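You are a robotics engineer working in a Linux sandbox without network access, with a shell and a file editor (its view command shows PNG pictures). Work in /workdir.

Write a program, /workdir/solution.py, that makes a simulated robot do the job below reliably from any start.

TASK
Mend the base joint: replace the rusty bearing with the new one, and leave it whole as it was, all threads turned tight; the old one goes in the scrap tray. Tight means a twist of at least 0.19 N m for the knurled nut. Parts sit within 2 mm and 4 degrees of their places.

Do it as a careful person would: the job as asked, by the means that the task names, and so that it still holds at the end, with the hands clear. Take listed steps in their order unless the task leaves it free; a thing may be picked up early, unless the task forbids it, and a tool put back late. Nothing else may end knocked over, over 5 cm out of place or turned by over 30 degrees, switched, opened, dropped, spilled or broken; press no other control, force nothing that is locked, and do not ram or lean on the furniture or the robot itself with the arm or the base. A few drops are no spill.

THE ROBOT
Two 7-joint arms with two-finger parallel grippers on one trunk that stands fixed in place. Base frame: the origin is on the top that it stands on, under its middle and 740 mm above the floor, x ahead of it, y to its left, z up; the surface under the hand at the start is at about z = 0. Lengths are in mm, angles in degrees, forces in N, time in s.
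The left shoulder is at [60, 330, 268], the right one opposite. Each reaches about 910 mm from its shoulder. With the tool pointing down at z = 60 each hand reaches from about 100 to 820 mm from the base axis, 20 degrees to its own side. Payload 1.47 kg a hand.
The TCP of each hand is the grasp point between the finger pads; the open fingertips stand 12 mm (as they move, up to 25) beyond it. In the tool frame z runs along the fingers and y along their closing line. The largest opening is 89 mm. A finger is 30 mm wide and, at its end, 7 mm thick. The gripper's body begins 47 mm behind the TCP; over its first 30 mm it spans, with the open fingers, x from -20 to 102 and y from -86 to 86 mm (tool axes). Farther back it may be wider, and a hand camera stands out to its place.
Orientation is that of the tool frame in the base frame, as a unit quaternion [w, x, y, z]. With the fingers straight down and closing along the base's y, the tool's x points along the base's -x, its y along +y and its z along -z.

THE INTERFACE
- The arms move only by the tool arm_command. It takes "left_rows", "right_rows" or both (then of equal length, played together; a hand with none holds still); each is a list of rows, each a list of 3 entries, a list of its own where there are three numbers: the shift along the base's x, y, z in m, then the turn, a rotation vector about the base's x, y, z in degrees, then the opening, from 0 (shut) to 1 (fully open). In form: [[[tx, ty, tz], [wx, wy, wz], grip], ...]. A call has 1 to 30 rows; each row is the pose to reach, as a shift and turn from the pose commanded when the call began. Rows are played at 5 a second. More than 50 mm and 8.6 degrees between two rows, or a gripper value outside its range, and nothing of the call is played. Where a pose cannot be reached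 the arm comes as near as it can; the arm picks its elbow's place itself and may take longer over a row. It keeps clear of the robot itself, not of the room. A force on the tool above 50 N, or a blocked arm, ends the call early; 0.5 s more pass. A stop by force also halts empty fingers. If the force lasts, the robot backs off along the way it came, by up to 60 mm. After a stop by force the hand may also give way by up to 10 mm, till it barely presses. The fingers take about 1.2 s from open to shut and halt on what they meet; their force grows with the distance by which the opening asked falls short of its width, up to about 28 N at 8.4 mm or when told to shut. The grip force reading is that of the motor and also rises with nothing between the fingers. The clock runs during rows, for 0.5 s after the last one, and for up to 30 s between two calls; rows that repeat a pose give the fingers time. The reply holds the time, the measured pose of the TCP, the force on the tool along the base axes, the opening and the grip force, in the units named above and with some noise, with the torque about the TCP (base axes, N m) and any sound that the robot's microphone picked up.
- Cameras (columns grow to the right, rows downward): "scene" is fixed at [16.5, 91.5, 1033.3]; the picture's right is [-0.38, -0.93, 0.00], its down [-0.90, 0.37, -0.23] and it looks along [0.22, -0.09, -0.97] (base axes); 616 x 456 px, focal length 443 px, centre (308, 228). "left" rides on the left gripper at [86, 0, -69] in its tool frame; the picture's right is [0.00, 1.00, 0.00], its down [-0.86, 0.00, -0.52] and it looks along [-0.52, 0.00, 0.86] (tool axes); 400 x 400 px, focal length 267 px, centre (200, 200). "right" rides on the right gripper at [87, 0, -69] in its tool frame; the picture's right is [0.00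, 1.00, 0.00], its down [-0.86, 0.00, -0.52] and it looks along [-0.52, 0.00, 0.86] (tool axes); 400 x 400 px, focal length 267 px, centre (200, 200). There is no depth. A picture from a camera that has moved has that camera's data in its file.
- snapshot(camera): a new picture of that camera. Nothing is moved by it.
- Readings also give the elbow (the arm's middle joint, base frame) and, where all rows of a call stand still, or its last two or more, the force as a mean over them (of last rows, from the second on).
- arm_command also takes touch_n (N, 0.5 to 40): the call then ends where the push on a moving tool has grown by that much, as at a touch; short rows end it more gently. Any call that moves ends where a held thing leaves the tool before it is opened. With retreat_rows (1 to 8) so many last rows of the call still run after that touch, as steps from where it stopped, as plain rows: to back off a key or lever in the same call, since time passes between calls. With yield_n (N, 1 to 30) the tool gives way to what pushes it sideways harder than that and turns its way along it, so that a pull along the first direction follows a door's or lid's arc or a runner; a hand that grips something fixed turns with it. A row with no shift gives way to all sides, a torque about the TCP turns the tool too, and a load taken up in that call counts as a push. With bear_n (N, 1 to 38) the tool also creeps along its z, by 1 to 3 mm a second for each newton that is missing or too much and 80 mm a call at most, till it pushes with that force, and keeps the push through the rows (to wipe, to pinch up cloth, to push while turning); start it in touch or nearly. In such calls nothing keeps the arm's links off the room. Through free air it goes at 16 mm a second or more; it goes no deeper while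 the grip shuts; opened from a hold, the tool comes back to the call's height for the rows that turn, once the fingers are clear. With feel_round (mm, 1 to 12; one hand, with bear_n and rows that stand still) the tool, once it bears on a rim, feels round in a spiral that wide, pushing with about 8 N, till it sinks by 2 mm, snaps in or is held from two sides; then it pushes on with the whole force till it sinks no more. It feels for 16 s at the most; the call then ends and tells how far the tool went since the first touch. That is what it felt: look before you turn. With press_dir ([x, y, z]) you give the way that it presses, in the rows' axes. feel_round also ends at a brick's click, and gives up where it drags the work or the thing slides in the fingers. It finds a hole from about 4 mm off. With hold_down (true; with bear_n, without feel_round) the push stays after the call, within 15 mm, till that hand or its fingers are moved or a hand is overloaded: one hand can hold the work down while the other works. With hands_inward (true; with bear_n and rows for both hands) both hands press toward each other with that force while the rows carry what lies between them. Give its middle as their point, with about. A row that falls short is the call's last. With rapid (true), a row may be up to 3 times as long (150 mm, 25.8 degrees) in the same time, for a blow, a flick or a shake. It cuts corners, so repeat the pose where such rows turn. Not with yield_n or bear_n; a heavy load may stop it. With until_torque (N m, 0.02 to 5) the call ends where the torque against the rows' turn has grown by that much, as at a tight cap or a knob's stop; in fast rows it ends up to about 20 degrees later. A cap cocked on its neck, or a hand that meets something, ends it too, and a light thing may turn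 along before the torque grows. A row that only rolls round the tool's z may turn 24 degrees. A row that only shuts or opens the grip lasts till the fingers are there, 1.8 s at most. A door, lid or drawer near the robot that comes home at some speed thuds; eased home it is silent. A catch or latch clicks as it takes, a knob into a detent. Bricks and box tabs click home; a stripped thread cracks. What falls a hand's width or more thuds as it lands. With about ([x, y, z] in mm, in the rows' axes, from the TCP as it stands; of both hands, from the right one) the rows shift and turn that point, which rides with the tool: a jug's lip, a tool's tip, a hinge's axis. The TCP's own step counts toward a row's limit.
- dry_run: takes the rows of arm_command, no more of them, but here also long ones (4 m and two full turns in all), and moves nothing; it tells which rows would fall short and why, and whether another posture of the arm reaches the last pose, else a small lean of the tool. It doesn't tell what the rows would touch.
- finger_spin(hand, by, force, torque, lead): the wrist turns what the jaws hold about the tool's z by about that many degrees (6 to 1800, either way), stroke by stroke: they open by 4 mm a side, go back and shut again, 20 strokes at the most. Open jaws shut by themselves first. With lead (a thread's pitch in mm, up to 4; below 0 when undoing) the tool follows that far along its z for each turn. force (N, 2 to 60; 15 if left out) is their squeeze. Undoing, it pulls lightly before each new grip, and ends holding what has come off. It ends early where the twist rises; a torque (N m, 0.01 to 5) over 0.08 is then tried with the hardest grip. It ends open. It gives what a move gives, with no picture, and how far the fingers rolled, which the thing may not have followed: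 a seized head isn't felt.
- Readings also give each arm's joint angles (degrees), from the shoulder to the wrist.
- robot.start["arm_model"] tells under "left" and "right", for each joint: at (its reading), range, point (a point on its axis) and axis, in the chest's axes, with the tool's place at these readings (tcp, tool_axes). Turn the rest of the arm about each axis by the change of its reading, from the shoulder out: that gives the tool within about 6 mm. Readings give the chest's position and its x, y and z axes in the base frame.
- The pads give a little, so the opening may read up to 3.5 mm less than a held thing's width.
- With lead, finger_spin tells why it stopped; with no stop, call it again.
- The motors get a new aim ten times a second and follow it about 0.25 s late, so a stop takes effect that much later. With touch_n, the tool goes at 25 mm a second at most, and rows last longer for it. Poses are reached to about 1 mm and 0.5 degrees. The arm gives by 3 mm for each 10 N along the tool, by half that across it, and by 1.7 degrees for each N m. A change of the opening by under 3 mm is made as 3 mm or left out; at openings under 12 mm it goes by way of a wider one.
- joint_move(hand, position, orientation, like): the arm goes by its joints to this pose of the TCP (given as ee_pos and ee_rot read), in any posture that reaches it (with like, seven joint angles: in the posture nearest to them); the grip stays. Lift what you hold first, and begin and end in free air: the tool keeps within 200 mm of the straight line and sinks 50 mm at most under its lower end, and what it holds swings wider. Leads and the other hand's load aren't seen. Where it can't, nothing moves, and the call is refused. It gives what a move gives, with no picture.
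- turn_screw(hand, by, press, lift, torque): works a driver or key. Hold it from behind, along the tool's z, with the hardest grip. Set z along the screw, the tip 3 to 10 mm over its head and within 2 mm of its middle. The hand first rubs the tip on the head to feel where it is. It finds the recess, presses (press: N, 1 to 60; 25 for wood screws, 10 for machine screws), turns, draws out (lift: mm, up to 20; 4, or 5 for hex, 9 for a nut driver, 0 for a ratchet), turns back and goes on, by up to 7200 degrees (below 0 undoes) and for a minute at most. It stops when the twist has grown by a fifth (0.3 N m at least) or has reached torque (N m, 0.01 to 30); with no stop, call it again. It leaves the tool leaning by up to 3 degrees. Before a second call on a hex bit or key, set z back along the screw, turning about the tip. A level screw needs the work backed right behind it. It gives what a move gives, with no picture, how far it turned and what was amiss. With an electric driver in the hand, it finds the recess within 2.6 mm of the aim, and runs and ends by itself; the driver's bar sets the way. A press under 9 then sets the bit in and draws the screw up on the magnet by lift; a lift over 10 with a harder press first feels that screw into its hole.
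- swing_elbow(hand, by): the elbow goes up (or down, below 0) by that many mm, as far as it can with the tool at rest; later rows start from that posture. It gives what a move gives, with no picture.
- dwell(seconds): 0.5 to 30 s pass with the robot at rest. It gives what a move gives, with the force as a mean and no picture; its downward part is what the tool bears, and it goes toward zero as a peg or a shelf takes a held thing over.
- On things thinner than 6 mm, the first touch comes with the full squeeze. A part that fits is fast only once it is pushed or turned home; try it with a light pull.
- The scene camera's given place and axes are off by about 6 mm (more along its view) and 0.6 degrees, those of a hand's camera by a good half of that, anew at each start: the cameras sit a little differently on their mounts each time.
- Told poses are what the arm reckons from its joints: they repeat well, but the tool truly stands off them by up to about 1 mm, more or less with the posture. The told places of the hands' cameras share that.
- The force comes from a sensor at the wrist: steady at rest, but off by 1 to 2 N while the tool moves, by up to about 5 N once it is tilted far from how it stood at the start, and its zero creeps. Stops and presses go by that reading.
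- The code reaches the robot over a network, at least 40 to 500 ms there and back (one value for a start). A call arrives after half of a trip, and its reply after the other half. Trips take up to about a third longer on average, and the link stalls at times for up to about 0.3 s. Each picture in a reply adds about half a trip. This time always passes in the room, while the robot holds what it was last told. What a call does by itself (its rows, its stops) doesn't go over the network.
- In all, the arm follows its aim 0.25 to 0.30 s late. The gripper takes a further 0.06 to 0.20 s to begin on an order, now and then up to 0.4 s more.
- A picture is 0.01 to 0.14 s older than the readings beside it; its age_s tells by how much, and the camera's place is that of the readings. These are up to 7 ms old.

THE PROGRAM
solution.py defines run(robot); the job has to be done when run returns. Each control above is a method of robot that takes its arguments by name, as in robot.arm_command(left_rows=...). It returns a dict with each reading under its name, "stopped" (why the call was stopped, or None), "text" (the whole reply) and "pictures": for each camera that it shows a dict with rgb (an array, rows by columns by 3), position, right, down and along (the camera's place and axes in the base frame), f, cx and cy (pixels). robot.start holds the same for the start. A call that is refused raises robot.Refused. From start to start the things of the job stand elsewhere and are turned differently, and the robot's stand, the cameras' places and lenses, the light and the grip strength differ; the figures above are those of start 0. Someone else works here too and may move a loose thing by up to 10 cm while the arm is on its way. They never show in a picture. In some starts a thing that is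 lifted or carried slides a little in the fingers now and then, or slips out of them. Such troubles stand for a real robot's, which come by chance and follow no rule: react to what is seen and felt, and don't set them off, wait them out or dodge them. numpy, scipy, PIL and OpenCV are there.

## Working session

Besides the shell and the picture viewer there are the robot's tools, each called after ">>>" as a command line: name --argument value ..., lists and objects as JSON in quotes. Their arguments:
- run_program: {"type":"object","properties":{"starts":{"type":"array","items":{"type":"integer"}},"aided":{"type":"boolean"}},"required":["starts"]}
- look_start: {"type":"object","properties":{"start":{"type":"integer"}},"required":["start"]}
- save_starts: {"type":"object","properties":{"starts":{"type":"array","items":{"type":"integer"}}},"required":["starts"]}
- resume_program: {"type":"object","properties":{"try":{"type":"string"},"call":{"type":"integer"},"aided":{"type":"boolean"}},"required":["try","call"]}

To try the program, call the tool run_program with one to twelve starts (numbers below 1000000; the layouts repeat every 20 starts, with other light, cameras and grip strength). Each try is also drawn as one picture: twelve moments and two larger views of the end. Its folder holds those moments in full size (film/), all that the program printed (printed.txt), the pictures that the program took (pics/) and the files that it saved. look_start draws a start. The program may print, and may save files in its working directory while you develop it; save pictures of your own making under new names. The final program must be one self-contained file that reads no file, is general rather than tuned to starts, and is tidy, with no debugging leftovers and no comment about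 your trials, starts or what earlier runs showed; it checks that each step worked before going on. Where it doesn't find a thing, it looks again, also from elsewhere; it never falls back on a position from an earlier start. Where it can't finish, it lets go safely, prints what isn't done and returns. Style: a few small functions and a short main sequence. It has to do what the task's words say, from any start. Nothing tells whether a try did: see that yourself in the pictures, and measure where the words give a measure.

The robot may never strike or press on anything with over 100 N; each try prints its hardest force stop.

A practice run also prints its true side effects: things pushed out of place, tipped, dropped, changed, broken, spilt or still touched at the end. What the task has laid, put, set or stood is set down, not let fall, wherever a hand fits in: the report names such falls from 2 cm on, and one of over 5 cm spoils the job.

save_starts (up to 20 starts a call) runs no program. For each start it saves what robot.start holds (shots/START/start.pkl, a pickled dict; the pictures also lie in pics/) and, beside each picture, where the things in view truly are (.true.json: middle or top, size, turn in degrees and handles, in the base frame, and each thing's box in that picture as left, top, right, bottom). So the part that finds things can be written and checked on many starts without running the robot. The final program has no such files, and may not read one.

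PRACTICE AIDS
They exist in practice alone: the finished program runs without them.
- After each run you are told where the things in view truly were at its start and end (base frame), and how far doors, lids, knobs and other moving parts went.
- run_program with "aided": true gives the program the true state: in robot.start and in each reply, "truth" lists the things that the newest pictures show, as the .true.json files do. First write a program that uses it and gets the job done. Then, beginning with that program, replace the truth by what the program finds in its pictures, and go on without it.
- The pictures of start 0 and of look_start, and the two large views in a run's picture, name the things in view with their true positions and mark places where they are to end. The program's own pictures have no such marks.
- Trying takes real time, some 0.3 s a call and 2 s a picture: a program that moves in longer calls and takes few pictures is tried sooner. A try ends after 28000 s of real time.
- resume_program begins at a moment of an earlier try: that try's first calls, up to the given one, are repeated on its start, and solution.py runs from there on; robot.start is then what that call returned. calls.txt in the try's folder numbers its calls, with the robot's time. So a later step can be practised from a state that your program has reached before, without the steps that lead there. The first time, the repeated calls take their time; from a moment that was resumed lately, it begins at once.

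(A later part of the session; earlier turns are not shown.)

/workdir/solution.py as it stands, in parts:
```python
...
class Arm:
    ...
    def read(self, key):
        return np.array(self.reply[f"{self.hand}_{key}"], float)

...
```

```bash
cd /workdir; python - <<'EOF'
import glob, cv2, numpy as np
T=[]
for d in sorted(glob.glob('runs/043_start*')):
    im=cv2.imread(sorted(glob.glob(d+'/pics/*_left.png')+glob.glob(d+'/pics/*_right.png'))[-1])
    im=cv2.resize(im[20:340,40:360],(300,300)); cv2.putText(im,d[-3:],(5,22),0,.7,(0,0,255),2); T.append(im)
cv2.imwrite('/tmp/ends043.png',np.vstack([np.hstack(T[i:i+4]) for i in range(0,12,4)]))
EOF
cmp solution.py dev/main_v7.py && grep -c "open(\|truth\|pickle" solution.py; python -c "import ast;ast.parse(open('solution.py').read());print('ok')"
```

```text
0
ok
```

View /tmp/ends043.png

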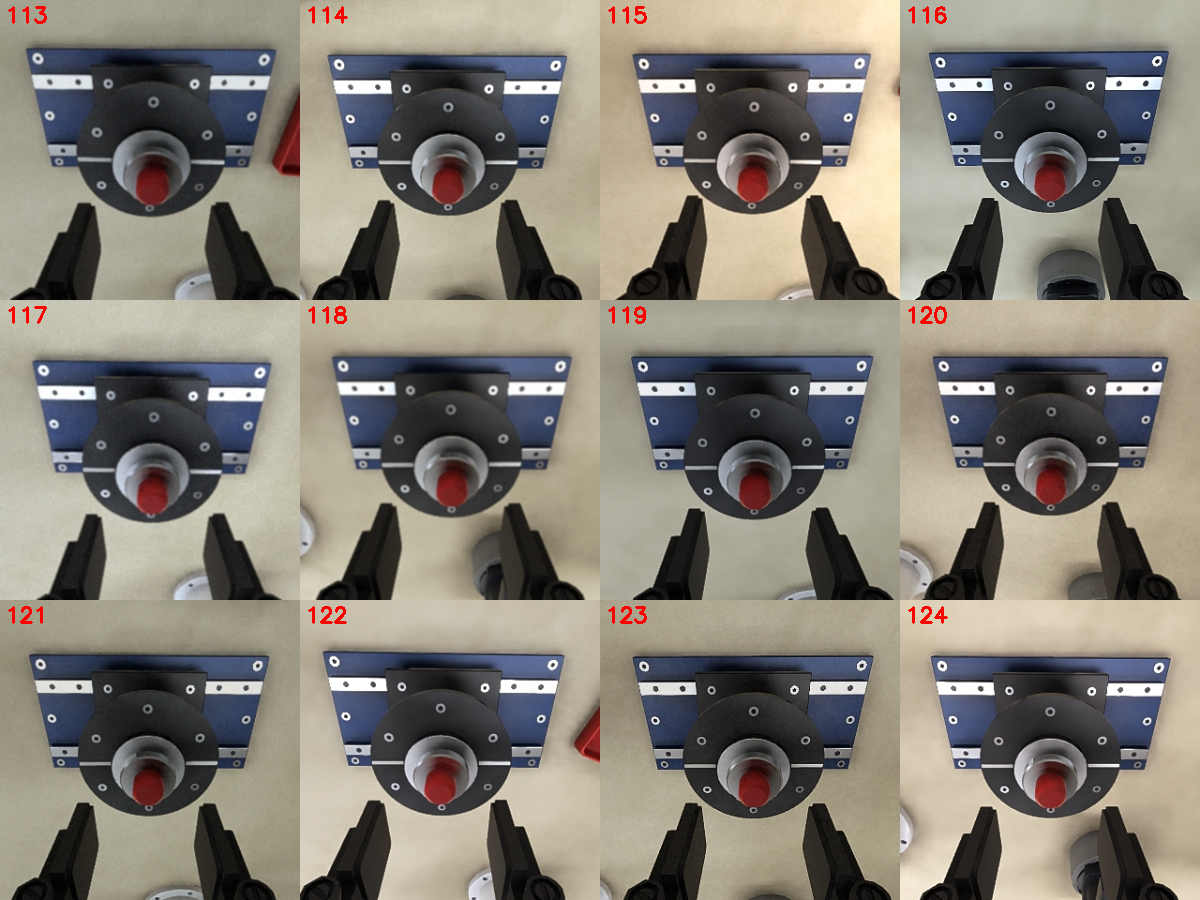

